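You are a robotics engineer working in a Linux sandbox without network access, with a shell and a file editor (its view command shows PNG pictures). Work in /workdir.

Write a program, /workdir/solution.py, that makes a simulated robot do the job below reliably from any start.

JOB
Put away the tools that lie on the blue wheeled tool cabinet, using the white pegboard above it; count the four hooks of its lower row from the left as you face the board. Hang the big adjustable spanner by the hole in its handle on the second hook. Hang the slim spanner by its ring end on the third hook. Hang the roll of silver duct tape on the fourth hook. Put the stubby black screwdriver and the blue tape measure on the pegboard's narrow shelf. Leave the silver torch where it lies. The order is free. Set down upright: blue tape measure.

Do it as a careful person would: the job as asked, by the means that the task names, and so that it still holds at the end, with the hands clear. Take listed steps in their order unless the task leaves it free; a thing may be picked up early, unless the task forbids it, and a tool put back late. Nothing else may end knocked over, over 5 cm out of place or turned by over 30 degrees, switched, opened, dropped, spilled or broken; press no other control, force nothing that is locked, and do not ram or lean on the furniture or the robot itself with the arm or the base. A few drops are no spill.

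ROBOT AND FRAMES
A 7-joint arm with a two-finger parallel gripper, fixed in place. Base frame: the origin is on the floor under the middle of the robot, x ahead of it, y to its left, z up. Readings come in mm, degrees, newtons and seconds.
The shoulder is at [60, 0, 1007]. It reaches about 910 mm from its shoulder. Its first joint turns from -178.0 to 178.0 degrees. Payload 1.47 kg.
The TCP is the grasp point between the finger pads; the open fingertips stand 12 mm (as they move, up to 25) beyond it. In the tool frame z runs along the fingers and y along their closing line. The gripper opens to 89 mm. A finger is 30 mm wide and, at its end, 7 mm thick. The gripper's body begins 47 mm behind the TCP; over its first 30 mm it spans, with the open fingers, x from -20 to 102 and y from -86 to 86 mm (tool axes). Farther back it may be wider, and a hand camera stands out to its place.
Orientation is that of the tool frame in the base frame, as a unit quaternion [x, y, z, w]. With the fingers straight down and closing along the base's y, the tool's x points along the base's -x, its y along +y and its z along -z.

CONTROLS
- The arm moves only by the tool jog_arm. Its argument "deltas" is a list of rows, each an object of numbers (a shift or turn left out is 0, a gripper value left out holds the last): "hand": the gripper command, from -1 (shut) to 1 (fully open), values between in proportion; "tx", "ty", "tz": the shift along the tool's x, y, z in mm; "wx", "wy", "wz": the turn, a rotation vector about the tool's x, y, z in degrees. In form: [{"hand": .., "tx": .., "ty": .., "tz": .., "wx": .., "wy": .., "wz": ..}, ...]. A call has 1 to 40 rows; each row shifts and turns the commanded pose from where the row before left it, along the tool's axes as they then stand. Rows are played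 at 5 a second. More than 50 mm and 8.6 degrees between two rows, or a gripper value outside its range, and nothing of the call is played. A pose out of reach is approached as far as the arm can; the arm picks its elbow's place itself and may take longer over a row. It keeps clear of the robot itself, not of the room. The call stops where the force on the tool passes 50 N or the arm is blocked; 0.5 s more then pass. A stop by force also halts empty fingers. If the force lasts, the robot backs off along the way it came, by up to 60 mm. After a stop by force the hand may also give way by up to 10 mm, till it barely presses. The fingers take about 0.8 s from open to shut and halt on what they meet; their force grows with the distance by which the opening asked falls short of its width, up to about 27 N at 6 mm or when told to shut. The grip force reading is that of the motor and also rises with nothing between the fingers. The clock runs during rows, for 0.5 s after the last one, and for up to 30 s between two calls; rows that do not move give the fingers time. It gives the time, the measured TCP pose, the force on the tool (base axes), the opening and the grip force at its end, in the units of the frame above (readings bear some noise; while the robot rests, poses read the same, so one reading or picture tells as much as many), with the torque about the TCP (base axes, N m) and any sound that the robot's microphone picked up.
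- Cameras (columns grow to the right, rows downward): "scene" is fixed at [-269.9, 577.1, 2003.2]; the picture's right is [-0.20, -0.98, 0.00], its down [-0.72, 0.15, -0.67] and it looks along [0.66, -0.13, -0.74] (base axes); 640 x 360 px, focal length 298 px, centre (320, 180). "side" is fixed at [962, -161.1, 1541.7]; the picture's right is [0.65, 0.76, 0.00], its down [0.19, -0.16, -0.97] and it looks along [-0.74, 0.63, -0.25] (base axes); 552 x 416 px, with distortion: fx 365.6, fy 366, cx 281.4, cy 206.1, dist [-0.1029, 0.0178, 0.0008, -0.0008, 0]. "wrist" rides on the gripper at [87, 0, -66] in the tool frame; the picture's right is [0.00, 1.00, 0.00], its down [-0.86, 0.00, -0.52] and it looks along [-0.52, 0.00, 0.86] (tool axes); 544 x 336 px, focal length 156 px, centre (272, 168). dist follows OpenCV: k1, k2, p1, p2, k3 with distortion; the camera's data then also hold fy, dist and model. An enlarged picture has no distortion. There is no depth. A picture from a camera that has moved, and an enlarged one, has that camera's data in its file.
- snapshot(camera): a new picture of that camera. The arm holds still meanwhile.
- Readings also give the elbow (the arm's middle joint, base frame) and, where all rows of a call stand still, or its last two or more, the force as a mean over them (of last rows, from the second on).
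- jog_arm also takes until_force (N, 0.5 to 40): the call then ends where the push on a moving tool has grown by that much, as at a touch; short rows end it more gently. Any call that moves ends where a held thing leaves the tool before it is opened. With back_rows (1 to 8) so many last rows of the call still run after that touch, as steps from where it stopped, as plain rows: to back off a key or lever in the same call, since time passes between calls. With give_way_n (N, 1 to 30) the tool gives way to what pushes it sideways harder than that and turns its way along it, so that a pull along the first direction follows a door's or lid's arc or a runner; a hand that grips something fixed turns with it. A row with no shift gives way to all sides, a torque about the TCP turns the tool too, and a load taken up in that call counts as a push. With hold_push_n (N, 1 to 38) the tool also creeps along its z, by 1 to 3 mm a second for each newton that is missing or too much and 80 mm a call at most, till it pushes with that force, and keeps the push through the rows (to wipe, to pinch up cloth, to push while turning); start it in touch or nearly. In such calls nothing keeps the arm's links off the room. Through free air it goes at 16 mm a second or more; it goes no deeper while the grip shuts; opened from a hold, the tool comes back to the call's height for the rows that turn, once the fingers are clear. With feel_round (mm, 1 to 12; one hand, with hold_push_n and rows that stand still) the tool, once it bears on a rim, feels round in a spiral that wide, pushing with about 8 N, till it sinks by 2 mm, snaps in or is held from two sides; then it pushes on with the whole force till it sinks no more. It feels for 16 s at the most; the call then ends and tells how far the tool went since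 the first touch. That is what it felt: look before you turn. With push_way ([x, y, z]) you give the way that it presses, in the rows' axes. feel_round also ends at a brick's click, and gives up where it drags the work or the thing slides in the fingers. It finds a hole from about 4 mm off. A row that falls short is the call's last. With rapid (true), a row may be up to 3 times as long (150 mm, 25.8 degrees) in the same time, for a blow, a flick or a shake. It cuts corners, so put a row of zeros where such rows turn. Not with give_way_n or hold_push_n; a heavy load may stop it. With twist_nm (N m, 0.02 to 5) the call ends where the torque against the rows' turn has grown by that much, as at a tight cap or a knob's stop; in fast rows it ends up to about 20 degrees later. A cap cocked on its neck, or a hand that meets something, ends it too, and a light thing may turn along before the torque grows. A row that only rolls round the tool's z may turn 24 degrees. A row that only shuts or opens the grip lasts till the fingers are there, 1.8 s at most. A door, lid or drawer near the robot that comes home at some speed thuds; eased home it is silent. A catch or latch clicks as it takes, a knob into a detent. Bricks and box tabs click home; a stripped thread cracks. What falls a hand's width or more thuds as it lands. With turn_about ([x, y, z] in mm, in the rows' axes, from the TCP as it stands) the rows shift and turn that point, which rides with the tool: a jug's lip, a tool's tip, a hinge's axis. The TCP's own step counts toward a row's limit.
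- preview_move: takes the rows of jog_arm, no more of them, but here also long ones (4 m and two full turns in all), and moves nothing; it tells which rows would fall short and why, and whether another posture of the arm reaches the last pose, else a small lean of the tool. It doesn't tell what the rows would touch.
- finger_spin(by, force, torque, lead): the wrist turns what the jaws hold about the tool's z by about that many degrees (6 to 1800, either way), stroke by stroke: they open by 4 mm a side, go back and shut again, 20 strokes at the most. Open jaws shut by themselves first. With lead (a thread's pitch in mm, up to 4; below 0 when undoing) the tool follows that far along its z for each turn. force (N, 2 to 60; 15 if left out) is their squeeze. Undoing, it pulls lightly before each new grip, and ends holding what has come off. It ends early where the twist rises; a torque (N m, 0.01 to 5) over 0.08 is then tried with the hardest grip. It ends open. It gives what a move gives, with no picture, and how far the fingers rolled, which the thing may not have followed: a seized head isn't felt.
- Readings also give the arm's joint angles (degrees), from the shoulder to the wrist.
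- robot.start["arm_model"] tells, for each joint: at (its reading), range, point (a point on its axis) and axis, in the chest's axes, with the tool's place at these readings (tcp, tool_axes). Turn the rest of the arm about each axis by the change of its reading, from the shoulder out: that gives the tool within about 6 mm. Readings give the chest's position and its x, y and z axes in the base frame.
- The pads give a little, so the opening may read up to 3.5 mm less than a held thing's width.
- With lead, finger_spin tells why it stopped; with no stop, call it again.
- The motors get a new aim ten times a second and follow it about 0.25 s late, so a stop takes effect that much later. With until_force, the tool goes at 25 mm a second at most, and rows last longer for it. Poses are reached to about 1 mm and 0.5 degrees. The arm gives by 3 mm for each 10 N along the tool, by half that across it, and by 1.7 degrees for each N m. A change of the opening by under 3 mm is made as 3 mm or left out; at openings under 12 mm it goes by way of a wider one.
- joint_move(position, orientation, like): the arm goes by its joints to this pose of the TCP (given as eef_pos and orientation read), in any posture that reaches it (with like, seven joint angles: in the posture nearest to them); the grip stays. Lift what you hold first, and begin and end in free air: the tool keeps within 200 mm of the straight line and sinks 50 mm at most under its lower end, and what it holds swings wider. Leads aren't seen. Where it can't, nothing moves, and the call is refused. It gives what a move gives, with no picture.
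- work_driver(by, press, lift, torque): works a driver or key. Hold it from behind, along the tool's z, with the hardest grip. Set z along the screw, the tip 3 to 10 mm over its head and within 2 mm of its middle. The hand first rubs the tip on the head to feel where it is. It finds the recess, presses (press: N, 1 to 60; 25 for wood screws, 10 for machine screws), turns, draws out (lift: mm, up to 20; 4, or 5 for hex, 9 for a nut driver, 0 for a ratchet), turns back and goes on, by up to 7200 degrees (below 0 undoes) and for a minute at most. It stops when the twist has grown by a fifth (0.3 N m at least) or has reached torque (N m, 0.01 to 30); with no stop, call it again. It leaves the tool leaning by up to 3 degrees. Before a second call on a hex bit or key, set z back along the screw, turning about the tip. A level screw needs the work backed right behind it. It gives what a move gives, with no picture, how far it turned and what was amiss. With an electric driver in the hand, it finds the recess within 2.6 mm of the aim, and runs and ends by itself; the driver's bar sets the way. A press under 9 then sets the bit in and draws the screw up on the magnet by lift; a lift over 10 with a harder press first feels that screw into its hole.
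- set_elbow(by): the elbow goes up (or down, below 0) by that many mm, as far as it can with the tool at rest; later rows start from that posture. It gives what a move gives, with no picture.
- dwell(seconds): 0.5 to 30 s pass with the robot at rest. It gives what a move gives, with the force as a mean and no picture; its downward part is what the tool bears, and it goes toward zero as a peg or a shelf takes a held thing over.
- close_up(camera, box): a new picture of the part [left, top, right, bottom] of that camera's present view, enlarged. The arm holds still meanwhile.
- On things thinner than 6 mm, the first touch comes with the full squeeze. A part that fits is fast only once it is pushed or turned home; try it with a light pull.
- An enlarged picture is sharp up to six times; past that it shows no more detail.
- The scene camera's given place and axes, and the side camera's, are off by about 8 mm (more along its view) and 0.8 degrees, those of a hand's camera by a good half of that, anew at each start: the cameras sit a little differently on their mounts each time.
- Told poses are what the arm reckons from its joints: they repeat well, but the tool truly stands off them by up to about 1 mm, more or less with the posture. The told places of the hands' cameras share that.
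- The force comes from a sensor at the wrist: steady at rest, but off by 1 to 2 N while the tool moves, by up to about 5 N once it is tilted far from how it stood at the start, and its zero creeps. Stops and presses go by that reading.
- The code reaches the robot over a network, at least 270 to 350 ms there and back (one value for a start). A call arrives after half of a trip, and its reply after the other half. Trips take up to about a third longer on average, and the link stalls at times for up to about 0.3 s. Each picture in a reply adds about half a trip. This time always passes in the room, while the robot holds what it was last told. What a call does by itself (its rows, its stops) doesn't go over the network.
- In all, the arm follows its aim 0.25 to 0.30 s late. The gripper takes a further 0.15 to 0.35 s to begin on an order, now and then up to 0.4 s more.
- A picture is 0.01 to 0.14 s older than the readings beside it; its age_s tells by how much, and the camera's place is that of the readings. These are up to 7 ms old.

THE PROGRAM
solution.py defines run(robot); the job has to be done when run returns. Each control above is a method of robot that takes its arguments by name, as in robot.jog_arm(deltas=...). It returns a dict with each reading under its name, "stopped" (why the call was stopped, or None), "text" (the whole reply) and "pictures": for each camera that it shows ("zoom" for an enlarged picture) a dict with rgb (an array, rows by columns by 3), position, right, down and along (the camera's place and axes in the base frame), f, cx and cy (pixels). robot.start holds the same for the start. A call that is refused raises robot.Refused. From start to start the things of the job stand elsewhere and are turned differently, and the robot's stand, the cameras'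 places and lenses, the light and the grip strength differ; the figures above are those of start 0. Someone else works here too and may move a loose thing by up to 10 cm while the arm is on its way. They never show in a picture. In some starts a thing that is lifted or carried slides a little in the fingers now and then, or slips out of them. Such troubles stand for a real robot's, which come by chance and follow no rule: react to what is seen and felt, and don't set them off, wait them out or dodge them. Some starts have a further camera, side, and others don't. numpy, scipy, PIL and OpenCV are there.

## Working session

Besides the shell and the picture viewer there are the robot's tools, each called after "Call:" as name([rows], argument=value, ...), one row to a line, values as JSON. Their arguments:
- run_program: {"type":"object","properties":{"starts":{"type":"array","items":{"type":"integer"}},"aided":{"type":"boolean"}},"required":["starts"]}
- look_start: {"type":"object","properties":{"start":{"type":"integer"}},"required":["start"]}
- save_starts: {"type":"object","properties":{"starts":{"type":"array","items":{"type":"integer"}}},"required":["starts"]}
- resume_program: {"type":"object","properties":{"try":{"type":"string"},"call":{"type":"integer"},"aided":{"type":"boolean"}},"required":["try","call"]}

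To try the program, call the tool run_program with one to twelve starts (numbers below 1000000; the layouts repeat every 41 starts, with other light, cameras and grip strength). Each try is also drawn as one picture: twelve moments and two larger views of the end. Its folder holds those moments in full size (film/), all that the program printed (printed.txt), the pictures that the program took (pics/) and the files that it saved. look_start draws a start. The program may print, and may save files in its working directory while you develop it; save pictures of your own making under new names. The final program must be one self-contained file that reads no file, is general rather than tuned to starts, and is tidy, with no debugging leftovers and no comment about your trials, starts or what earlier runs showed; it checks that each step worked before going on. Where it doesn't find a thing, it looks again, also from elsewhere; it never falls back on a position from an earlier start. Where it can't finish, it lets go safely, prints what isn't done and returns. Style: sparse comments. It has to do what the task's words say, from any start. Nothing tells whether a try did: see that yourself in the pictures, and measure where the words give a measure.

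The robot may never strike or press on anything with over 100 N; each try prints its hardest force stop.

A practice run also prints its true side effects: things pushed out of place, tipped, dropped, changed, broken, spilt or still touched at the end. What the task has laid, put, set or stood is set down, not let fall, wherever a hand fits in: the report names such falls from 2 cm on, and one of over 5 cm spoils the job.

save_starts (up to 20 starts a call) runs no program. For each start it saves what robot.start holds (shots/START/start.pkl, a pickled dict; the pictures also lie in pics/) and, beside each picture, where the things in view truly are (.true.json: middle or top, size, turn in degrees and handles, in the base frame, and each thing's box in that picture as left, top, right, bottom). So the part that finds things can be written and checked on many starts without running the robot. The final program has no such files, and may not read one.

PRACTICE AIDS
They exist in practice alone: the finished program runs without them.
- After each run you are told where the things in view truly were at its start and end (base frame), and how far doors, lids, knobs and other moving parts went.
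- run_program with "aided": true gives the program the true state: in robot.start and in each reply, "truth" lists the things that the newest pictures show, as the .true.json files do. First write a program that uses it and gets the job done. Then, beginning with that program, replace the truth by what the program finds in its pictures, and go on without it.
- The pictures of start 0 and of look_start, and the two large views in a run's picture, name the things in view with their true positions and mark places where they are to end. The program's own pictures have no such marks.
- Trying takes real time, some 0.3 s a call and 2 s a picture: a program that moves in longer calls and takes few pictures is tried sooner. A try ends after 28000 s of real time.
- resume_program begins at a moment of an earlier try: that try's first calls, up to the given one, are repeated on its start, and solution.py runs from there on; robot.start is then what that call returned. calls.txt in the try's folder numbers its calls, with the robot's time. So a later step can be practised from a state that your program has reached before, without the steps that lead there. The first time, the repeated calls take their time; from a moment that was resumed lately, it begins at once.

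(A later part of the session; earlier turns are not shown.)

```bash
cd /workdir/dev; cat src/30_eyes.py src/35_edges.py src/40_things.py
```

```text
# ---------------------------------------------------------------- pictures

HAND_CAMERA = frame((87, 0, -66), axes((-0.5176, 0, 0.8556), Y))
BODY_SLOPE = 0.76


class View:
    """A picture and its camera's pose in the room."""

    def __init__(self, picture, room=np.eye(4), mount=np.eye(4)):
        self.rgb = np.asarray(picture["rgb"], np.float32)
        self.f, self.centre = picture["f"], np.array([picture["cx"], picture["cy"]]) - 0.5
        self.told = frame(picture["position"], axes(picture["along"], np.array(picture["right"], float)))
        self.pose = inv(room) @ self.told @ mount
        self.free = np.ones(self.rgb.shape[:2], np.float32)
        self.blurred = {}

    @property
    def eye(self):
        return self.pose[:3, 3]

    def project(self, points):
        p = (points - self.eye) @ self.pose[:3, :3]
        return self.centre + self.f * p[..., :2] / np.maximum(p[..., 2:], 1e-2)

    def rays(self, pixels):
        return np.c_[(pixels - self.centre) / self.f, np.ones(len(pixels))]

    def hide(self, balls):
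        for ball in balls:
            depth = (ball[:3] - self.eye) @ self.pose[:3, 2]
            if depth > ball[3] + 15:
                stretch = np.linalg.norm(ball[:3] - self.eye) / depth
                middle = tuple(int(v) for v in self.project(ball[:3]))
                cv2.circle(self.free, middle, int(self.f * (ball[3] + 2) * stretch / depth), 0, -1)

    def tones(self, blur):
        """Log brightness, blueness and the free area, blurred by about that many pixels."""
        blur = 2 ** (np.round(2 * np.log2(max(blur, 0.6))) / 2)
        if blur not in self.blurred:
            rgb = cv2.GaussianBlur(self.rgb, (0, 0), blur)
            self.blurred[blur] = np.dstack([np.log(rgb.mean(2) + 10), blueness(rgb), self.free])
        return self.blurred[blur]

    def flat(self, plane, half, scale, image=None):
        """The picture laid onto a plane's x and y; also where it is valid."""
        x, y = (np.arange(-h, h + 1e-6, scale) for h in half)
        points = plane[:3, 3] + x[None, :, None] * plane[:3, 0] + y[:, None, None] * plane[:3, 1]
        pixels = self.project(points).astype(np.float32)
        image = self.rgb if image is None else image
        return (cv2.remap(image, pixels, None, cv2.INTER_LINEAR, borderMode=cv2.BORDER_REPLICATE),
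                cv2.remap(self.free, pixels, None, cv2.INTER_LINEAR) > 0.99)


def blueness(rgb):
    return (rgb[..., 2] - rgb[..., 0]) / (rgb[..., 2] + rgb[..., 0] + 25)


def aimed(eye, target, up=Z, roll=0.0, raise_by=15.0):
    """A tool pose whose camera sees the target somewhat above the fingers."""
    way = np.subtract(target, eye, dtype=float)
    return frame(eye, axes(way, np.cross(way, up))) @ turn(2, roll) @ turn(0, -raise_by) @ inv(HAND_CAMERA)


class Eyes:
    def __init__(self, arm):
        self.arm, self.mount = arm, np.eye(4)

    def look(self, points=None, mask_hand=True):
        """A picture of the hand's camera, enlarged to hold the points."""
        arm, whole = self.arm, self.arm.robot.start["pictures"]["wrist"]
        size = np.array(whole["rgb"].shape[1::-1], float)
        zoom = 1.0
        if points is not None:
            p = moved(inv(arm.pose @ HAND_CAMERA), points)
            pixels = np.clip([whole["cx"], whole["cy"]] + whole["f"] * p[:, :2] / np.maximum(p[:, 2:], 1), 0, size)
            low, high = pixels.min(0), pixels.max(0)
            zoom = min(6.0, (size / (high - low + 4)).min())
        if zoom > 1.1:
            half = size / zoom / 2
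            middle = np.clip((low + high) / 2, half, size - half)
            box = np.round(np.r_[middle - half, middle + half]).astype(int).tolist()
            picture = arm.robot.close_up(camera="wrist", box=box)["pictures"]["zoom"]
        else:
            picture = arm.robot.snapshot(camera="wrist")["pictures"]["wrist"]
        view = View(picture, arm.room, self.mount)
        if mask_hand:
            view.hide(carried(arm.pose, hand_balls(arm.width)))
        view.free[max(int(view.centre[1] + BODY_SLOPE * view.f), 0):] = 0
        return view


def find_cabinet(view, near, reach, scale, yaws):
    """The blue rim around the dark mat, searched about a frame: its pose and a score."""
    half = np.array([reach, reach])
    rgb, seen = view.flat(near @ frame((0, 0, MAT + RIM_HEIGHT)), half, scale)
    blue = (np.clip(blueness(rgb) * 5, 0, 1) * seen).astype(np.float32)
    dark = (rgb.mean(2) < 0.42 * np.percentile(view.rgb.mean(2), 80)) * (1 - blue) * seen
    steps = np.arange(-440, 441, scale)
    spots = np.stack(np.meshgrid(steps, steps), -1)

    def match(yaw):
        out = (np.abs(spots @ spin(2, yaw)[:2, :2]) - CABINET).max(-1)

        def band(middle, width):
            weight = np.exp(-((out - middle) / width) ** 2)
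            return (weight / weight.sum()).astype(np.float32)

        score = (cv2.filter2D(blue, -1, band(-5, 7) - band(-30, 12), borderType=cv2.BORDER_CONSTANT)
                 + cv2.filter2D(dark, -1, band(-35, 18) - band(20, 14), borderType=cv2.BORDER_CONSTANT))
        row, column = np.unravel_index(score.argmax(), score.shape)
        return float(score.max()), yaw, np.array([column, row]) * scale - half

    best = max((match(yaw) for yaw in yaws), key=lambda m: m[0])
    score, yaw, middle = max((match(best[1] + d) for d in np.arange(-2, 2.1, 0.5)), key=lambda m: m[0])
    return near @ frame((*middle, 0), spin(2, yaw)), score


def peg_holes(view):
    """Pixels of the pegboard's holes."""
    plane, half = frame((0, 0, 1500), spin(0, 90)), np.array([430.0, 230.0])
    rgb, seen = view.flat(plane, half, 1.0)
    grey = rgb.mean(2)
    board = cv2.medianBlur(grey.astype(np.uint8), 21).astype(np.float32)
    spot = cv2.GaussianBlur((board - grey) / (board + 5), (0, 0), 2.2)
    if seen.sum() < 1000:
        return np.zeros((0, 2))
    plain = ndimage.minimum_filter(board * seen, 25, mode="constant") > 0.65 * np.percentile(board[seen], 80)
    points = []
    for row, column in np.argwhere((spot == ndimage.maximum_filter(spot, 15)) & (spot > 0.08) & plain):
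        weight = np.clip(spot[row - 8:row + 9, column - 8:column + 9] - 0.4 * spot[row, column], 0, None)
        points.append((*(np.array(ndimage.center_of_mass(weight))[::-1] + (column - 8, row - 8) - half), 0))
    points = moved(plane, np.reshape(points, (-1, 3)))
    return view.project(points[unit(points - view.eye)[:, 1] > 0.6])


def fit_board(views, room):
    """From the lattice of holes: the room frame, the hand camera's true mount, one hole's x and z, and the misfit."""
    rays = [view.rays(peg_holes(view)) for view in views]
    if min(len(r) for r in rays) < 25:
        return room, np.eye(4), None, np.inf

    def board(x):
        return room @ twist([0, x[6], 0, 0, 0, x[7]])

    def hits(x, i):
        T = inv(board(x)) @ views[i].told @ twist(x[:6])
        d = rays[i] @ T[:3, :3].T
        return (T[:3, 3] - d * T[1, 3] / d[:, 1:2])[:, ::2] - x[8:]

    def wave(x, i):
        return np.exp(2j * np.pi * hits(x, i) / PEG_PITCH).mean(0)

    def misfit(x, cells):
        e = np.concatenate([hits(x, i) - c for i, c in enumerate(cells)]).ravel()
        return np.r_[e / (1 + e * e) ** 0.25, x[:3] / 4, x[3:6] / 0.4]

    tries = [np.r_[np.zeros(6), g, 0, 0] for g in grid(np.arange(-60, 61, 3), np.arange(-4, 4.1, 0.5))]
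    x = max(tries, key=lambda x: sum(np.abs(wave(x, i)).sum() for i in range(len(views))))
    x[8:] = np.angle(wave(x, 0)) / (2 * np.pi) * PEG_PITCH
    for n in list(range(1, len(views) + 1)) + [len(views)]:
        cells = [np.round(hits(x, i) / PEG_PITCH - np.angle(wave(x, i)) / (2 * np.pi)) * PEG_PITCH for i in range(n)]
        fit = least_squares(misfit, x, args=(cells,))
        x = fit.x
    return board(x), twist(x[:6]), x[8:], np.median(np.abs(fit.fun))


# ---------------------------------------------------------------- fitting shapes to pictures

# An edge sample is a row: two points (the one farther out makes the outline), the edge's tangent and outward
# normal, a radius, the way it must face to be seen, and its kind. Four samples in a row make one stretch.
# By its kind the inside is darker, brighter or bluer than the outside, or black or pale against anything.
DARK, ANY, BRIGHT, BLUE, BLACK, PALE = range(-1, 5)
Sighting = namedtuple("Sighting", "pose score sight")


def along(points, count):
    points = np.asarray(points, float)
    run = np.r_[0, np.cumsum(np.linalg.norm(np.diff(points, axis=0), axis=1))]
    marks = (np.arange(4 * count) + 0.5) / (4 * count) * run[-1]
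    spot = [np.stack([np.interp(marks + d, run, p) for p in points.T], 1) for d in (-0.7, 0, 0.7)]
    return spot[1], unit(spot[2] - spot[0])


def samples(a, b, tangent, normal, radius, facing, kind):
    columns = a, b, tangent, normal, np.reshape(radius, (-1, 1)), facing, [kind]
    return np.hstack([np.broadcast_to(c, (len(a), np.shape(c)[-1])) for c in columns]).astype(np.float32)


def wall(points, heights, count, kind, rim=0):
    """The side of an outline that has the material on its left.

    With rim it is hidden from below, and seen edge-on it shows its upper (1) or lower (-1) rim.
    """
    spots, tangent = along(np.c_[points, np.zeros(len(points))], count)
    normal = np.cross(tangent, Z)
    return samples(spots + heights[0] * Z, spots + heights[1] * Z, tangent, normal + rim * 0.25 * Z, 0,
                   abs(rim) * unit(Z + normal / 3), kind)


def crest(x, z, radius, side, facing):
    """Where a face that is rounded about y turns out of sight."""
    spots, _ = along([(x, -11, z), (x, 11, z)], 2)
    return samples(spots, spots, Y, side * X, radius, facing * X, ANY)


def arc(radius, first, last, middle=(0, 0)):
    a = np.radians(np.linspace(first, last, 40))
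    return np.stack([np.cos(a), np.sin(a)], 1) * radius + middle


def lathe(profile, count, kind):
    """Both sides of a body of revolution about x."""
    spots, _ = along(profile, count)
    axis = np.outer(spots[:, 0], X)
    return np.vstack([samples(axis, axis, X, s * Y, spots[:, 1], 0 * Z, kind) for s in (1, -1)])


def rod(a, b, radius, count):
    way = np.subtract(b, a, dtype=float)
    T = frame(a, axes(np.cross(way, X), way))
    return placed(T, lathe([(0, radius), (np.linalg.norm(way), radius)], count, DARK))


def placed(T, edges):
    edges = edges.copy()
    for i in (0, 3, 6, 9, 13):
        edges[:, i:i + 3] = edges[:, i:i + 3] @ T[:3, :3].T + (i < 6) * T[:3, 3]
    return edges


def mirrored(edges):
    return placed(np.diag([1, -1, 1, 1]), edges)


def outline(edges, poses, view, size):
    """Pixels just inside and outside of each edge at each pose, and how well the edge faces the camera."""
    camera = (inv(poses) @ view.pose).astype(np.float32)
    eye, R = camera[:, None, :3, 3], camera[:, :3, :3]
    a, b = edges[:, :3] - eye, edges[:, 3:6] - eye
    ray = unit(a)
    out = np.cross(edges[:, 6:9], ray)
    seen = np.clip(np.linalg.norm(out, axis=-1) * 4 - 1, 0, 1)
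    if edges[:, 13:16].any():
        seen *= np.where(edges[:, 13:16].any(1), np.clip(-5 * (ray * edges[:, 13:16]).sum(-1) - 0.3, 0, 1), 1)
    out = unit(out) * np.where((out * edges[:, 9:12]).sum(-1, keepdims=True) < 0, -1, 1).astype(np.float32)
    spot = (np.where((b * out).sum(-1, keepdims=True) > 0, b, a) + edges[:, 12:13] * out) @ R
    step = size * out @ R
    inside, outside = ((view.centre + view.f * p[..., :2] / np.maximum(p[..., 2:], 1)).astype(np.float32)
                       for p in (spot - step, spot + step))
    return inside, outside, seen * (spot[..., 2] > 10)


def agreement(edges, poses, views, size, signed):
    """For each pose, how well the edges show in the views (0 to 1), and what share of them is in sight."""
    total, weight, sight = 0, 1e-3, 0
    kind = edges[::4, 16] * np.isin(edges[::4, 16], (DARK, BRIGHT, BLUE) if signed else BLUE)
    grey = edges[:, 16] >= BLACK
    limit, slope = np.where(edges[grey, 16] == BLACK, [[np.log(180)], [-0.4]], [[np.log(80)], [0.4]])
    full = np.stack([np.select([kind == BRIGHT, kind == DARK], [0.5, 0.3], 0.16), np.full(len(kind), 0.15)], 1).repeat(4, 0)
    for view in views:
        scale = view.f / np.linalg.norm(at(poses[0], edges[0, :3]) - view.eye)
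        pixels = max(size * scale, 0.9)
        inside, outside, facing = outline(edges, poses, view, pixels / scale)
        image = view.tones(pixels / 2)
        inside, outside = (cv2.remap(image, p, None, cv2.INTER_LINEAR) for p in (inside, outside))
        seen = facing * (inside[..., 2] > 0.99) * (outside[..., 2] > 0.99)
        step = np.tanh((inside - outside)[..., :2] / full)
        step[:, grey, 0] *= np.clip(np.minimum((inside[:, grey, 0] - limit) / slope, 2 - 10 * inside[:, grey, 1]), 0, 1)
        step = (np.where(kind.repeat(4) == BLUE, step[..., 1], step[..., 0]) * seen).reshape(len(poses), -1, 4).sum(2)
        total = total + np.where(kind == ANY, np.abs(step), step * np.sign(kind)).sum(1)
        weight, sight = weight + seen.sum(1), np.maximum(sight, seen.sum(1) / (facing.sum(1) + 1))
    return total / (weight + 0.1 * len(edges)), sight


def settle(edges, start, views, spread, signed, pivot=np.eye(4), sizes=(3.0, 0.6), crowd=600, trust=0.0):
    """Search about a pose, by the given spread in the pivot's axes, for the best fit: that pose and its score."""
    spread, keep = np.array(spread, float), 24
    tries = rng.normal(size=(crowd, 6))
    tries[0] = 0
    for n, size in enumerate(np.geomspace(*sizes, 14)):
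        poses = pivot @ twist(tries * spread) @ inv(pivot) @ start
        score = agreement(edges, poses, views, size, signed)[0] - trust * (tries ** 2).sum(1)
        order = np.argsort(-score)[:keep]
        best = tries[order]
        a, b, c = (rng.random((3, 130)) ** 1.5 * keep).astype(int)
        tries = np.vstack([best, best[a] + 0.6 * (best[b] - best[c]) + rng.normal(size=(130, 6)) * 0.25 * 0.75 ** n])
    pose = poses[order[0]]
    score, sight = agreement(edges, pose[None], views, max(1.2, sizes[1]), signed)
    return Sighting(pose, float(score[0]), float(sight[0]))


def refit(edges, pose, views, spread, signed, pivot, margin, shifts=(np.eye(4),)):
    """The fit right at a pose, unless one farther off is better by a margin."""
    near = settle(edges, pose, views, np.minimum(spread, 0.5), signed, pivot, (1.5, 0.6), 100, 0.01)
    far = max((settle(edges, S @ pose, views, spread, signed, S @ pivot, crowd=1200, trust=0.006) for S in shifts),
              key=lambda seen: seen.score)
    return far if far.score > near.score + margin else near


# ---------------------------------------------------------------- the things

Grip = namedtuple("Grip", "pose width opening cost final")


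def hand_at(point, closing, approach):
    return frame(point, axes(approach, np.cross(closing, approach)))


def low_grip(x, floor, reach, width, lean, side):
    """A grip across a lying thing at x, with the fingertips' lowest corner on the floor given."""
    a = np.radians(lean)
    hand = hand_at((0, 0, 0), side * Y, (-np.sin(a), 0, -np.cos(a)))
    ahead = np.clip(reach / np.tan(2 * a), -15, 15) if lean else 0
    corner = 15 * np.sign(hand[2, 0]) if lean else 0
    return frame((x + ahead, 0, floor)) @ hand @ frame((corner, 0, -finger_tip(width)))


def both_sides(points, heights, count):
    return np.vstack([wall(side, heights, count, BRIGHT) for side in (points, np.array(points)[::-1] * (1, -1))])


def hook_bend(hook):
    return hook + (0, -HOOK_REACH, 0)


def onto_shelf(pose):
    return [frame((0, -90, 55)) @ pose, frame((0, 0, 32)) @ pose, pose]


class Thing:
    """A tool's shape in its own frame, and where it was last seen.

    give is how it may shift and turn in the fingers, sags how far it may sink in them,
    and leeway how it may settle once it is let go. balked lists the hand poses that did not get it.
    """
    handy, symmetric = 0, False
    give, sags = (7, 0.6, 7, 0.7, 10, 0.7), [0]

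    def __init__(self):
        self.pose, self.placed, self.tries, self.balked = None, False, 0, []

    @property
    def telltale(self):
        """The part to look at while it is held."""
        return self.balls[:, :3]

    @property
    def middle(self):
        return self.edges[:, :3].mean(0)

    def outlines(self):
        return [type(self).edges]

    def rests(self):
        """The ways it may rest on the mat, before any shift or yaw."""
        return [frame((0, 0, MAT + self.height))]

    def blocks(self):
        found = []
        yaw = heading(self.pose[:, 0] if abs(self.pose[2, 0]) < 0.7 else self.pose[:, 1])
        for low, high, corner in self.boxes:
            points = moved(turn(2, -yaw) @ self.pose, grid(*zip(low, high)))
            part = block(points.min(0), points.max(0))
            part[:3], part[6], part[7] = spin(2, yaw) @ part[:3], yaw, corner * (self.pose[2, 2] > 0.9)
            found.append(part)
        return found


class Spanner(Thing):
    """Its frame lies in the hole, with x along the handle."""
    telltale = np.array([(-8, 0, 0), (55, 0, 0)])
    leeway = (1.5, 1.5, 4, 4, 3, 2)

    def outlines(self):
        return [type(self).edges, mirrored(type(self).edges)]

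    def grips(self):
        return [Grip(low_grip(self.balance + shift, 0.5 - self.height, 5, self.width, lean, side), self.width, opening,
                     abs(lean - 20) * 1.5 + abs(shift) * 3 + (42 - opening) * 2, side > 0)
                for lean in range(-30, 51, 10) for shift in (0, -12, 10, -24) for side in (1, -1)
                for opening in (self.width + 22, self.width + 10)]

    def goals(self, hooks):
        """From where it shows against the mat: over the hook's tip, round the bend and down the shank."""
        bend = hook_bend(hooks[self.hook])
        found = []
        for tilt in (58, 50, 42):
            stations = [(bend + (0, -180, -125), 95), (bend + TIP_WAY * (TIP_LENGTH + 22), tilt), (bend + TIP_WAY * 7, tilt),
                        (bend + (0, 0, 1), 34), (bend + (0, 8, 0), self.end[1] + 3), (bend + (0, self.end[0], -1), self.end[1])]
            found.append(([frame(p, spin(0, -a) @ axes(-Y, -Z)) for p, a in stations], (58 - tilt) * 4))
        return found


class BigSpanner(Spanner):
    name, hook = "adjustable spanner", 1
    height, width, balance, play, end = 4.5, 22.0, 101.0, 3.2, (9, 13)
    boxes = [((-12, -13, -4.5), (135, 13, 5), 0), ((128, -29, -4.5), (196, 27, 11), 15)]
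    balls = np.array([(x, 0, 0, 12) for x in range(0, 130, 18)]
                     + [(x, y, 3, 12) for x in (145, 165, 184) for y in (-17, 0, 15)], float)
    edges = np.vstack([
        wall(arc(5.5, 360, 0), (3.5, 3.5), 4, BRIGHT), wall(arc(11.7, 90, 270), (2.5, 0), 4, BRIGHT),
        both_sides([(0, -11.5), (30, -10.9), (60, -10.5), (90, -10.5), (108, -11.3), (124, -13.3)], (2.5, 0), 8),
        wall([(139.5, -17.3), (153.5, -22.3), (161.5, -27.3), (171.5, -28.3), (190.5, -13.3)], (9, 2), 3, BRIGHT),
        wall([(190.5, -13.3), (165.5, -3.3), (168.5, 6.7), (195.5, -1.3)], (9, 9), 2, BRIGHT),
        wall([(195.5, 2), (188.5, 16.7), (183.5, 20.7), (160.5, 26.7), (141.5, 23.7), (133.5, 20.7)], (9, 2), 4, BRIGHT)])


class SlimSpanner(Spanner):
    name, hook = "slim spanner", 2
    height, width, balance, play, end = 4.0, 13.0, 82.0, 4.7, (20, 3)
    boxes = [((-11, -11, -4), (140, 11, 5), 0), ((133, -15, -4), (165, 15, 5), 10)]
    balls = np.array([(x, 0, 0, 11) for x in range(0, 140, 17)] + [(150, 0, 0, 15)], float)
    edges = np.vstack([
        wall(arc(7, 360, 0), (4, 4), 4, BRIGHT), wall(arc(10.8, 50, 310), (4, 2), 5, BRIGHT),
        both_sides([(12, -7.5), (20, -6.8), (45, -6.6), (90, -7.2), (118, -8), (134, -9.8)], (1, 0), 8),
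        wall([(140, -11), (149, -14.5), (157, -13), (163, -6)], (2, 0), 2, BRIGHT),
        wall([(162, -3.5), (149, -6), (145, 0), (147, 6), (159, 10)], (2, 2), 2, BRIGHT),
        wall([(158, 13), (150, 15.5), (142, 14.5), (136, 10.5)], (2, 0), 2, BRIGHT)])


class DuctTape(Thing):
    name, hook, height, symmetric = "duct tape", 3, 24.0, True
    give, leeway = (7, 0.6, 7, 8, 10, 3), (3, 3, 4, 4, 4, 0)
    boxes = [((-58, -58, -24), (58, 58, 24), 58)]
    balls = np.array([(*(spin(2, a) @ (47, 0, z)), 14) for a in range(0, 360, 24) for z in (-12, 12)])
    edges = np.vstack([wall(arc(57.5, 0, 360), (-24, 24), 12, BRIGHT), wall(arc(38.5, 360, 0), (24, 24), 10, BRIGHT, 1)])

    def grips(self):
        found = []
        for around, lean, side in grid(range(0, 360, 15), range(-40, 41, 10), (1, -1)):
            approach = spin(0, lean) @ -Z
            hand = hand_at(np.array([46.5, 0, 12]) - approach * (8 + abs(lean) / 6), side * X, approach)
            found.append(Grip(turn(2, around) @ hand, 22, 48, abs(lean) * 4, abs(lean) <= 20))
        return found

    def goals(self, hooks):
        x, _, z = hooks[self.hook]
        found = []
        for roll in range(0, 360, 15):
            R = spin(0, 90) @ spin(2, roll)
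            found.append(([frame((x, y, z + up), R) for y, up in ((-150, 5), (-72, 5), (-56, -16), (-56, -34))], 0))
        return found


class ShelfThing(Thing):
    leeway = (7, 7, 2, 1, 3, 10)

    def goals(self, hooks):
        """Places on the shelf, clear of where the spanners hang."""
        found = []
        for yaw in self.shelf_yaws:
            balls = carried(turn(2, yaw), self.balls)
            low, high = (balls[:, :2] - balls[:, 3:]).min(0), (balls[:, :2] + balls[:, 3:]).max(0)
            for x, y in grid((0, -35, 35, -205, 205), (0, -8, 8)):
                play = (SHELF_DEPTH - high[1] + low[1]) / 2 - abs(y)
                aside = min(abs(x - hooks[n][0]) for n in (1, 2)) - (high[0] - low[0]) / 2
                if play > 2 and aside > 35:
                    cost = max(14 - play, 0) * self.fussy + abs(y) + max(55 - aside, 0) * 2 + (abs(x) > 100) * self.outer
                    for roll, pitch in self.cants:
                        R = spin(2, yaw) @ spin(1, pitch) @ spin(0, roll)
                        T = frame((*((x, SHELF_Y + y) - (low + high) / 2), SHELF_Z + self.height), R)
                        found.append((onto_shelf(T), cost + 2 * abs(roll) + 3 * abs(pitch)))
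        return found


class Screwdriver(ShelfThing):
    name, height, fussy, outer, handy = "screwdriver", 16.5, 5, 30, 180
    shelf_yaws = [side * a + b for a in (20, 32, 42, 48, 53) for side in (1, -1) for b in (0, 180)]
    cants = grid((0, -13, 13), (0, -8, 8))
    boxes = [((-22, -18, -16.5), (36, 18, 17), 5), ((30, -4, -4), (73, 4, 4), 0)]
    balls = np.array([(-7, 0, 0, 16.5), (6, 0, 0, 16.5), (22, 0, 0, 14), (45, 0, 0, 4), (58, 0, 0, 4), (69, 0, 0, 3)], float)
    body = np.vstack([lathe([(-18, 16), (-10, 17.5), (8, 17.5), (21, 13.5), (29, 14.5)], 4, BLACK),
                      lathe([(58, 2.8), (66, 2.3)], 1, BLACK), wall([(32, -10), (32, 10)], (9, 0), 1, BLACK),
                      wall([(-20, 10), (-22, 0), (-20, -10)], (8, -8), 2, BLACK)])
    edges = np.vstack([body, lathe([(35, 2.8), (55, 2.8)], 3, BRIGHT)])

    def outlines(self):
        """Its blade may stick out over the cabinet's rim."""
        return super().outlines() + [np.vstack([self.body, lathe([(35, 2.8), (55, 2.8)], 3, PALE)])]

    def grips(self):
        square = [Grip(low_grip(2, 6.5 - self.height, 10, 35, lean, side), 35, opening, abs(lean) * 0.3 + (62 - opening) * 3, True)
                  for lean in range(-70, 71, 10) for side in (1, -1) for opening in (62, 48)]
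        return square + [Grip(turn(0, roll) @ low_grip(2, -6.5, 6.5, 35, lean, side), 35, 47, 150 + abs(lean), False)
                         for roll, lean, side in grid((-18, 18), range(-30, 31, 15), (1, -1))]

    def goals(self, hooks):
        """Where the hand has no room to lean aside, the blade may lie on the shelf's lip."""
        return super().goals(hooks) + [(onto_shelf(frame((x, -35, SHELF_Z + self.height + 1), spin(2, yaw) @ spin(1, pitch))), 250 + pitch)
                                       for x, yaw, pitch in grid((0, -35, 35, -205, 205), (-70, -90, -110), (0, 6))]


class TapeMeasure(ShelfThing):
    name, height, fussy, outer = "tape measure", 33.5, 10, 0
    shelf_yaws, cants = range(0, 360, 10), [(0, 0)]
    give, sags = (3.5, 0.6, 3.5, 0.7, 6, 0.7), [0, 10, 20, 30]
    boxes = [((-36, -16, -33.5), (36, 16, 33.5), 3)]
    balls = np.array([(x, y, z, 9) for x, z in ((-27, -24), (0, -24), (27, -24), (-26, 2), (26, 2), (-15, 20), (15, 20))
                      for y in (-7, 7)], float)
    flank = placed(turn(0, 90), np.vstack([
        wall([(36, -32), (35, -12), *arc(34.8, 0, 180, (-0.8, -0.3)), (-34.5, -32), (36, -32)], (-15, 15), 14, ANY, 1),
        wall(arc(27.5, 0, 360, (-1.5, 0)), (16, 19), 9, BLUE, -1)]))
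    button = placed(frame((-1.5, 0, 0)) @ turn(1, 40.5), wall(arc(1, 0, 360) * (10, 8), (35, 37.5), 4, BLUE, -1))
    edges = np.vstack([flank, mirrored(flank), button, crest(-0.8, -0.3, 34.8, 1, -1), crest(-0.8, -0.3, 34.8, -1, 1),
                       crest(35, -31, 1.5, 1, 1), crest(-33.5, -31, 1.5, -1, -1)])

    def rests(self):
        return super().rests() + [frame((0, 0, MAT + 18), spin(2, a) @ spin(0, a)) for a in (90, -90)]

    def grips(self):
        """By its flanks; the grips across it only serve to turn it or stand it up."""
        found = []
        for lean, side in grid(range(-90, 91, 10), (1, -1)):
            approach = spin(1, lean) @ -Z
            found += [Grip(hand_at(up * Z - 8 * approach, side * Y, approach), 30, opening,
                           abs(lean) * 0.3 + (60 - opening) * 3 + 2 * up, True) for opening in (60, 46) for up in (0, 11)]
            approach = spin(0, lean / 2) @ -Z
            found.append(Grip(hand_at(-5 * Z - 3 * approach, side * X, approach), 71, OPEN, 70, False))
        for rest, (yaw, x, width) in product(self.rests()[1:], ((0, -6, 71), (90, 0, 68))):
            found += [Grip(inv(rest) @ turn(2, yaw) @ low_grip(x, MAT + floor, 10, width, lean, side), width, OPEN, 60 + 5 * floor, False)
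                      for lean, side, floor in grid(range(-70, 71, 10), (1, -1), (3, 13))]
        return found


class Torch(Thing):
    name, height = "torch", 22.0
    boxes = [((-84, -17, -22), (35, 17, 17), 0), ((30, -23, -22), (84, 23, 23), 0)]
    edges = np.vstack([lathe([(-80, 15), (22, 15), (46, 22), (80, 22)], 8, BRIGHT),
                       wall([(-83, 10), (-83, -10)], (9, 0), 1, BRIGHT), wall([(83, -14), (83, 14)], (15, 0), 1, BRIGHT)])
```

```bash
cd /workdir/dev; cat src/50_find.py src/60_plan.py src/65_scout.py
```

```text
# ---------------------------------------------------------------- finding things

SCALE = 2.0


def mat_map(views, cabinet, height):
    """How bright all the views agree that it is at a height over the cabinet."""
    half, layers = CABINET + 16, []
    for view in views:
        tones, seen = view.flat(cabinet @ frame((0, 0, height)), half, SCALE, view.tones(1))
        if seen.sum() > 500:
            value = tones[..., 0] - np.percentile(tones[..., 0][seen], 30)
            layers.append(np.where(seen, np.clip((value - 0.3) / 0.45, 0, 1), np.nan))
    return np.nan_to_num(np.fmin.reduce(layers + [np.full(seen.shape, np.nan)]), nan=0.3).astype(np.float32)


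def peaks(score, count):
    tops = np.argwhere(score == ndimage.maximum_filter(score, 13))
    return tops[np.argsort(-score[tuple(tops.T)])[:count]]


def bright_seeds(edges, rest, views, cabinet):
    """Likely poses of a thing with bright parts, by sliding its outline over the mat."""
    edges = placed(rest, edges[edges[:, 16] == BRIGHT])
    bright = np.max([mat_map(views, cabinet, edges[:, 2:6:3].max(1).mean() + d) for d in (-8, -4, 0, 4)], 0)
    bright = cv2.GaussianBlur(bright, (0, 0), 0.7)
    middle = edges[:, :3].mean(0) * (1, 1, 0)
    spots = np.vstack([edges[:, :3] - middle + (edges[:, 12:13] + d) * edges[:, 9:12] for d in (-2.5, 3.5)])
    size, yaws, scores = int(np.linalg.norm(spots[:, :2], axis=1).max() / SCALE) + 2, np.arange(0, 360, 4), []
    for yaw in yaws:
        cells = np.round(spots @ spin(2, yaw)[:2].T / SCALE).astype(int) + size
        kernel = np.zeros((2 * size + 1,) * 2, np.float32)
        np.add.at(kernel, (cells[:, 1], cells[:, 0]), np.repeat([1, -1], len(edges)))
        scores.append(cv2.filter2D(bright, -1, kernel, borderType=cv2.BORDER_REPLICATE))
    scores = np.array(scores) * np.pad(np.ones(np.subtract(bright.shape, 26)), 13)
    found = []
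    for row, column in peaks(scores.max(0), 5):
        for flip in (0, 180):
            spot = np.array([column, row]) * SCALE - CABINET - 16
            found.append(cabinet @ frame((*spot, 0), spin(2, yaws[scores[:, row, column].argmax()] + flip)) @ frame(-middle) @ rest)
    return found


def blue_seeds(edges, rest, views, cabinet):
    """Likely poses of a thing with blue parts, from the blue that is not the cabinet's rim."""
    found = []
    for view in views:
        blue = np.minimum(view.tones(1)[..., 1], 0.3) * view.free
        rays = view.rays(np.argwhere(blue > 0.13)[:, ::-1]) @ view.pose[:3, :3].T
        low, high = (moved(inv(cabinet), view.eye + rays * (z - view.eye[2]) / np.minimum(rays[:, 2:], -1e-3))[:, :2]
                     for z in (MAT + RIM_HEIGHT / 2, MAT + 38))
        keep = (np.abs((np.abs(low) - CABINET).max(1) + 5) > 16) & (np.abs(high) < CABINET + 10).all(1)
        found.append((high[keep], np.full(keep.sum(), 1 / view.f ** 2)))
    spots, weights = (np.concatenate(part) for part in zip(*found))
    counts = np.histogram2d(*spots.T, [np.arange(-h - 12, h + 13, 4) for h in CABINET], weights=weights)[0]
    seeds = []
    for cell in peaks(ndimage.gaussian_filter(counts, 4), 3):
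        tries = grid(range(-28, 29, 4), range(-28, 29, 4), range(0, 360, 12))
        poses = cabinet @ frame(np.c_[tries[:, :2] + cell * 4 - CABINET - 10, tries[:, :1] * 0], spin(2, tries[:, 2])) @ rest
        near = [v for v in views if agreement(edges, poses[len(poses) // 2][None], [v], 3, True)[1] > 0.2][:3]
        if near:
            seeds += list(poses[np.argsort(-agreement(edges[::2][:len(edges) // 8 * 4], poses, near, 3.5, True)[0])[:3]])
    return seeds


def rim_seeds(edges, rest, views, cabinet):
    """Likely poses of a thing that points out over the rim."""
    poses = []
    for side in range(4):
        out, length = np.roll(CABINET, side)
        y, yaw, back = grid(np.arange(15 - length, length - 14, 5), range(-60, 61, 12), (26, 34, 42, 50)).T
        crossing = frame(np.outer(y, Y) + (out - RIM_WIDTH / 2) * X, spin(2, yaw))
        poses.append(cabinet @ turn(2, 90 * side) @ crossing @ frame(np.outer(-back, X)) @ rest)
    poses = np.concatenate(poses)
    score = np.concatenate([np.multiply(*agreement(edges, part, views, 3, True)) for part in np.array_split(poses, 40)])
    return list(poses[np.argsort(-score)[:8]])


def on_mat(edges, pose, views, spread=4.0):
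    """The best fit near a pose, sliding and turning on the mat."""
    pivot = frame(at(pose, edges[:, :3].mean(0)))
    views = [v for v in views if agreement(edges, pose[None], [v], 3, True)[1] > 0.1]
    if not views:
        return Sighting(pose, 0, 0)
    return settle(edges, pose, views, (spread, spread, 0, 0, 0, spread), True, pivot, crowd=int(40 * spread))


def search(thing, views, cabinet):
    """The best sighting of a thing anywhere on the mat, and the edges it shows."""
    def is_inside(pose):
        return (np.abs(at(inv(cabinet) @ pose, thing.middle)[:2]) < CABINET - 4).all()

    best = Sighting(None, 0, 0), thing.edges
    for edges, rest in product(thing.outlines(), thing.rests()):
        kinds = edges[:, 16]
        sow = blue_seeds if BLUE in kinds else bright_seeds if BRIGHT in kinds else rim_seeds
        seeds = list(filter(is_inside, sow(edges, rest, views, cabinet)))
        rough = agreement(edges, np.array(seeds), views, 3, True)[0] if seeds else np.zeros(0)
        for n in np.argsort(-rough)[:3]:
            if rough[n] < 0.6 * rough.max():
                break
            seen = on_mat(edges, seeds[n], views)
            seen = seen._replace(score=seen.score * min(0.4 + 0.7 * seen.sight, 1))
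            if seen.score > best[0].score and is_inside(seen.pose):
                best = seen, edges
        if best[0].score > 0.62 and not isinstance(thing, Spanner):
            break
    return best


def without(views, things):
    """The views with some things blanked out."""
    views = [copy.copy(view) for view in views]
    for view in views:
        view.free, view.blurred = view.free.copy(), {}
        for thing in things:
            _, pixels, seen = outline(thing.edges, thing.pose[None], view, 3)
            if (seen > 0).mean() > 0.3:
                cv2.fillConvexPoly(view.free, cv2.convexHull(np.clip(pixels[seen > 0], -3000, 3000).astype(np.int32)), 0)
    return views


def hook_edges(prongs, reach):
    """A hook's frame lies on the board, level with its bend."""
    parts = []
    for x in prongs:
        bend = np.array([x, -reach, 0])
        parts += [rod((x, -10, (10 - reach) * 0.07), bend, 2.3, 5), rod(bend + 2 * TIP_WAY, bend + TIP_LENGTH * TIP_WAY, 2.3, 3)]
    return np.vstack(parts)


HOOK_ROW = np.vstack([hook_edges(HOOK_XS[1:3], HOOK_REACH), hook_edges(HOOK_XS[3] + np.array([-11.5, 11.5]), HOOK_REACH + 11)])
RIM = np.vstack([wall(grid((-1, 1), (-1, 1))[order] * (CABINET - inset), (MAT + RIM_HEIGHT, MAT), 40, BLUE)
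                 for order, inset in (([0, 2, 3, 1, 0], 0), ([0, 1, 3, 2, 0], RIM_WIDTH))])


def find_hook_row(views, hole):
    """The middle of the lower row, from its three free hooks and the lattice they sit in; also a score."""
    x, z = hole + (PEG_PITCH / 2, HOOK_RISE)
    cells = grid(range(-3, 4), [0], range(-4, 5)) + np.round(np.array([-x, 0, SHELF_Z + 190 - z]) / PEG_PITCH)
    tries = cells * PEG_PITCH + (x, 0, z)
    score = agreement(HOOK_ROW, frame(tries), views, 2, True)[0]
    return tries[score.argmax()], score.max()


# ---------------------------------------------------------------- planning

LET_GO = 13
SHELF_TOP = block((-268, -94, SHELF_Z - 9), (268, 0, SHELF_Z))
Plan = namedtuple("Plan", "cost grip postures goal")
Move = namedtuple("Move", "cost thing plan turning")


def board_blocks(hooks):
    z = hooks[1][2]
    blocks = [block((-2000, 18, 0), (2000, 500, 3000)), block((-455, 0, 1118), (455, 100, 1800)),
              block((-268, -94, SHELF_Z - 9), (268, 0, SHELF_Z - 7)), block((-268, -96, SHELF_Z - 9), (268, -91, SHELF_Z + 15)),
              block((-455, -125, z + 90), (455, 0, 1800)), block((165, -75, z - 65), (228, 0, 1800)),
              block((-428, -98, z - 110), (-308, 0, z + 25))]
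    for (x, _, z), half, reach in zip(hooks[1:], (3, 3, 14), (84, 84, 96)):
        blocks += [block((x - half, -reach + 8, z - 8), (x + half, 0, z + 3)),
                   block((x - half, -reach, z), (x + half, 12 - reach, z + 20))]
    return blocks


def cabinet_blocks(cabinet):
    """The mat comes first."""
    x, y = CABINET
    blocks = [block((-x, -y, 0), (x, y, MAT)), block((-x, -y - 60, 0), (x + 70, y, MAT - 25))]
    for s in (-1, 1):
        blocks += [block((s * (x - 4) - 4, -y, 0), (s * (x - 4) + 4, y, MAT + RIM_HEIGHT)),
                   block((-x, s * (y - 4) - 4, 0), (x, s * (y - 4) + 4, MAT + RIM_HEIGHT))]
    for part in blocks:
        part[:3], part[6] = at(cabinet, part[:3]), heading(cabinet[:, 0])
    return blocks


def under_shelf(hand):
    return np.clip(hand[1, 3] + 110, 0, 70)


def stand_off(hand):
    """A pose before a grip, with the fingers above anything on the mat."""
    back = hand @ frame((0, 0, -65 - 0.6 * under_shelf(hand)))
    tips = moved(back, [(-15, 0, 25), (15, 0, 25)])[:, 2].min()
    return frame((0, 0, max(MAT + 85 - tips, 10))) @ back


def lifting(hand):
    """The way up with a thing: off the mat first, then back and over the others."""
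    return [frame((0, 0, 25)) @ hand, frame((*(-65 * hand[:2, 2] - (0, under_shelf(hand))), 82)) @ hand]


def lowest(hand, balls):
    return (moved(hand, balls[:, :3])[..., 2] - 1.25 * balls[:, 3]).min(-1)


def tightness(gap):
    return np.where(gap > 1.5, 400 / (np.maximum(gap, 0) + 1) + np.clip(14 - gap, 0, None) * 3, np.inf)


def sweep(poses, balls, blocks):
    """The least gap along each of several paths."""
    poses = np.asarray(poses)
    spots = carried(poses, balls)
    spots = np.concatenate([spots, (spots[..., 1:, :, :] + spots[..., :-1, :, :]) / 2], -3)
    return gaps(spots, blocks).min((-1, -2))


class Planner:
    """Chooses a grip that suits both the place where a thing lies and the one it goes to."""

    def __init__(self, robot):
        self.arm = Arm(robot)
        self.cabinet = frame((0, CABINET_Y, 0))
        self.hooks = np.outer(HOOK_XS, X) + (SHELF_Z + 190) * Z
        self.things = [BigSpanner(), SlimSpanner(), DuctTape(), Torch(), TapeMeasure(), Screwdriver()]

    def loose(self, but=None):
        return [b for t in self.things if t is not but and t.pose is not None for b in t.blocks()]

    def blocks(self, but=None):
        return cabinet_blocks(self.cabinet) + board_blocks(self.hooks) + self.loose(but)

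    def in_reach(self, poses):
        wrist = at(self.arm.room @ np.asarray(poses), (0, 0, -WRIST[2]))
        return (np.linalg.norm(wrist - SHOULDER, axis=-1) < 715).all(-1)

    def picks(self, thing, pose):
        """The grips that fit where the thing lies, with their costs."""
        blocks, found = self.blocks(thing), []
        for grip in thing.grips():
            hand = pose @ grip.pose
            if abs(hand[2, 1]) > 0.4 or hand[2, 2] > -0.3:
                continue
            path, balls = [stand_off(hand), hand, *lifting(hand)], hand_balls(grip.opening)
            if lowest(hand, balls) > MAT - 2 and self.in_reach(path):
                brush = sweep(path[2:] @ inv(grip.pose), thing.balls, blocks) < 0
                balks = sum(max(apart(hand, T)) < 35 for T in thing.balked)
                found.append((grip.cost + tightness(sweep(path, balls, blocks[1:])) + 150 * brush + 100 * balks, grip))
        return sorted((f for f in found if np.isfinite(f[0])), key=lambda f: f[0])

    def mat_goals(self, thing):
        """Free places on the mat, at best with the thing upright and in line with the robot."""
        me, found = at(inv(self.arm.room), SHOULDER)[:2], []
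        middle = (thing.balls[:, :3].min(0) + thing.balls[:, :3].max(0)) / 2 * (1, 1, 0)
        for rest, (x, y, off) in product(thing.rests(), grid(range(-240, 241, 60), range(-150, 91, 40), range(-160, 181, 20))):
            spot = at(self.cabinet, (x, y, 0))
            T = frame(spot, spin(2, heading(me - spot[:2]) + thing.handy + off)) @ rest @ frame(-middle)
            if (np.abs(moved(inv(self.cabinet) @ T, thing.balls[:, :3])[:, :2]) < CABINET - 50).all():
                cost = 2 * abs(off) + 0.3 * abs(x) + 0.6 * abs(y + 30) + 400 * (1 - T[2, 2])
                found.append(([frame((0, 0, up)) @ T for up in (85, 30, 0)], cost))
        return found

    def best_goal(self, thing, hold, width, joints, goals, bound=np.inf):
        """The best of the goals for a thing held so: its cost, its path and the postures to begin it in."""
        blocks, best = self.blocks(thing), (bound, None, None)
        paths = np.array([path for path, _ in goals])
        costs = np.array([cost for _, cost in goals], float)
        near = np.flatnonzero(self.in_reach(paths @ hold))
        hands = paths[near] @ hold
        leaving = hands[:, -1:] @ frame(np.outer((0, -30, -60), Z))
        gap = np.min([sweep(hands, hand_balls(width), blocks[1:]), sweep(leaving, hand_balls(min(width + LET_GO, OPEN)), blocks[1:]),
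                      sweep(paths[near], thing.balls, self.loose(thing)) - 8], 0)
        gap[(sweep(leaving, hand_balls(width), [SHELF_TOP]) < 0) | (lowest(hands[:, -1], hand_balls(width)) < MAT - 8)] = 0
        for cost, n in sorted(zip(costs[near] + tightness(gap), near)):
            if cost >= best[0]:
                break
            first, strain = self.arm.postures(list(paths[n] @ hold), blocks, best[0] - cost)
            cost += np.min(strain + 0.6 * np.clip(np.linalg.norm(first - joints, axis=1) - 130, 0, None), initial=np.inf)
            if cost < best[0]:
                best = (cost, list(paths[n]), (first, strain))
        return best

    def plan(self, thing, goals, final=True):
        blocks, best = self.blocks(thing), Plan(np.inf, None, None, None)
        for cost, grip in self.picks(thing, thing.pose):
            if cost >= best.cost:
                break
            if final and not grip.final:
                continue
            hand = thing.pose @ grip.pose
            first, strain = self.arm.postures([stand_off(hand), hand, lifting(hand)[1]], blocks, best.cost - cost)
            if len(first):
                cost += strain.min()
                rest, path, _ = self.best_goal(thing, grip.pose, grip.width, self.arm.nearest(first, strain), goals, best.cost - cost)
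                if path:
                    best = Plan(cost + rest, grip, (first, strain), path)
        return best

    def next_move(self, thing):
        """Straight to its place, or first to a handier spot on the mat if that is much easier."""
        goals, pose = thing.goals(self.hooks), thing.pose
        direct = self.plan(thing, goals)
        if direct.cost > 340:
            first = self.plan(thing, self.mat_goals(thing), False)
            if first.cost + 80 < direct.cost:
                thing.pose = first.goal[-1]
                cost, thing.pose = max(first.cost, min(self.plan(thing, goals).cost, 2000)) + 80, pose
                if cost < direct.cost:
                    return Move(cost, thing, first, True)
        return Move(direct.cost, thing, direct, False)


# ---------------------------------------------------------------- looking round

class Scout(Planner):
    """Finds the furniture and the things with the hand's camera."""

    def __init__(self, robot):
        super().__init__(robot)
        self.eyes = Eyes(self.arm)

    @property
    def on_the_mat(self):
        return [thing for thing in self.things if not thing.placed]

    def keep_clear(self, of_board=0):
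        self.arm.blocks = self.blocks()
        self.arm.fences = [block((-350, -445, 0), (350, 0, MAT + 68)), block((-900, -of_board, 0), (900, 50, 2000))]

    def find_bearings(self):
        arm, robot = self.arm, self.arm.robot
        for attempt in range(3):
            picture = robot.snapshot(camera="scene")["pictures"]["scene"]
            cabinet, score = find_cabinet(View(picture), np.eye(4), 1300, 5.0, range(0, 180, 4))
            if score > 0.5:
                break
            arm.jog([arm.shifted(80 * Z)], until_force=10)
        else:
            raise Trouble("the cabinet was not found")
        if cabinet[:3, 1] @ cabinet[:3, 3] < 0:
            cabinet = cabinet @ turn(2, 180)
        arm.room = cabinet @ inv(self.cabinet)
        self.keep_clear(180)
        arm.reach([aimed((x, y, 1400), at(self.cabinet, MAT * Z), roll=roll)
                   for roll in (0, 180) for y in (-470, -400) for x in (0, 100, -100)])
        cabinet, score = find_cabinet(self.eyes.look(), self.cabinet, 440, 2.5, (-3, 0, 3))
        if score > 0.5:
            arm.room = arm.room @ cabinet @ inv(self.cabinet)
        for aside in (0, 35, -35):
            if self.find_board(at(inv(arm.room), SHOULDER)[0] * 0.4 + aside):
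                return
        raise Trouble("the pegboard's hooks were not found")

    def find_board(self, x):
        """Five views of the holes fix the board and the camera's mount."""
        arm, views = self.arm, []
        self.keep_clear(130)
        for across, rise, roll in ((0, 0, 0), (-90, 0, -55), (110, 0, 0), (0, 40, 55), (-110, -30, 0)):
            arm.reach([aimed((x + across, y, z + rise), (x - across * 0.4, 0, 1420 - rise), roll=roll * k, raise_by=25)
                       for k in (1, 0.7, 0.3) for y, z in ((-270, 1440), (-300, 1410), (-340, 1380))])
            views.append(self.eyes.look())
        room, mount, hole, misfit = fit_board(views, arm.room)
        if misfit > 0.9:
            return False
        for view in views:
            view.pose = inv(room) @ view.told @ mount
        middle, score = find_hook_row(views, hole)
        if score < 0.2:
            return False
        arm.room, self.eyes.mount = room @ frame(middle * X), mount
        self.hooks[:, 2] = middle[2]
        return True

    def mat_views(self, side, nearer):
        """Enlarged views of the whole mat from over one half of it."""
        eyes = [(side * x, y + nearer, z) for x, y, z in ((150, -360, 1370), (120, -400, 1350), (80, -320, 1370), (150, -300, 1370))]
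        self.keep_clear()
        self.arm.reach([aimed(eye, (side * 160, -200, MAT), up=Y, roll=roll) for roll in (0, -side * 40, side * 40) for eye in eyes])
        parts = (((-30, 337), (-440, -200)), ((-30, 337), (-240, 15)), ((-337, 30), (-440, 15)))
        return [self.eyes.look(grid(side * np.array(xs), ys, (MAT, MAT + 40))) for xs, ys in parts]

    def survey(self):
        """Find what lies on the mat, looking again from elsewhere while something is missing."""
        first = 1 if self.arm.pose[0, 3] > 0 else -1
        for nearer in (0, 90):
            views = self.mat_views(first, nearer) + self.mat_views(-first, nearer)
            rim = settle(RIM, self.cabinet, views, (5, 4, 0, 0, 0, 0.5), True, self.cabinet, (5, 1.5), 150)
            if rim.score > 0.5:
                self.cabinet = rim.pose
            found = []
            for thing in self.on_the_mat:
                seen = on_mat(thing.edges, thing.pose, views) if thing.pose is not None else None
                thing.pose = seen.pose if seen and seen.score > 0.6 else None
                found += [thing] * (thing.pose is not None)
            for thing in [t for t in self.on_the_mat if t.pose is None]:
                seen, edges = search(thing, without(views, found), self.cabinet)
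                if seen.score > 0.48:
                    thing.pose, thing.edges = seen.pose, edges
                    found.append(thing)
            if len(found) == len(self.on_the_mat):
                return

    def others(self, thing):
        return [t for t in self.on_the_mat if t is not thing and t.pose is not None]

    def sight(self, thing, view, spread=3.0):
        return on_mat(thing.edges, thing.pose, without([view], self.others(thing)), spread)

    def close_look(self, thing):
        return self.eyes.look(padded(moved(thing.pose, thing.balls[:, :3]), 24))

    def confirm(self, thing):
        """Make sure that a thing still lies where it was seen."""
        seen = self.sight(thing, self.close_look(thing))
        if seen.score < 0.42:
            raise Moved("it is not where it was seen")
        thing.pose = frame(seen.pose[:3, 3], (thing.pose if thing.symmetric else seen.pose)[:3, :3])

    def confirm_neighbours(self, thing):
        view = self.eyes.look()
        for other in self.others(thing):
            if np.linalg.norm(at(other.pose, other.middle) - at(thing.pose, thing.middle)) < 280:
                seen = self.sight(other, view)
                if seen.sight > 0.5 and seen.score < 0.3:
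                    raise Moved(f"the {other.name} is not where it was seen")

    def is_in_place(self, thing):
        """Whether it shows where it was let go."""
        seen = settle(thing.edges, thing.pose, [self.close_look(thing)], thing.leeway, False, thing.pose, trust=0.005)
        if seen.score > 0.4:
            thing.pose = seen.pose
        return seen.score > 0.4

    def inspect(self, thing):
        """Look from the front, and if need be from both sides, whether it is in its place."""
        spot = at(thing.pose, thing.middle)
        for aside in (0, 90, -90):
            self.keep_clear()
            self.arm.reach([aimed((spot[0] * k + aside, y, spot[2] + rise), spot, raise_by=22)
                            for k in (1, 0.8, 0.6) for y, rise in ((-260, 70), (-310, 40), (-330, 130))])
            if self.is_in_place(thing):
                return True
        return False
```

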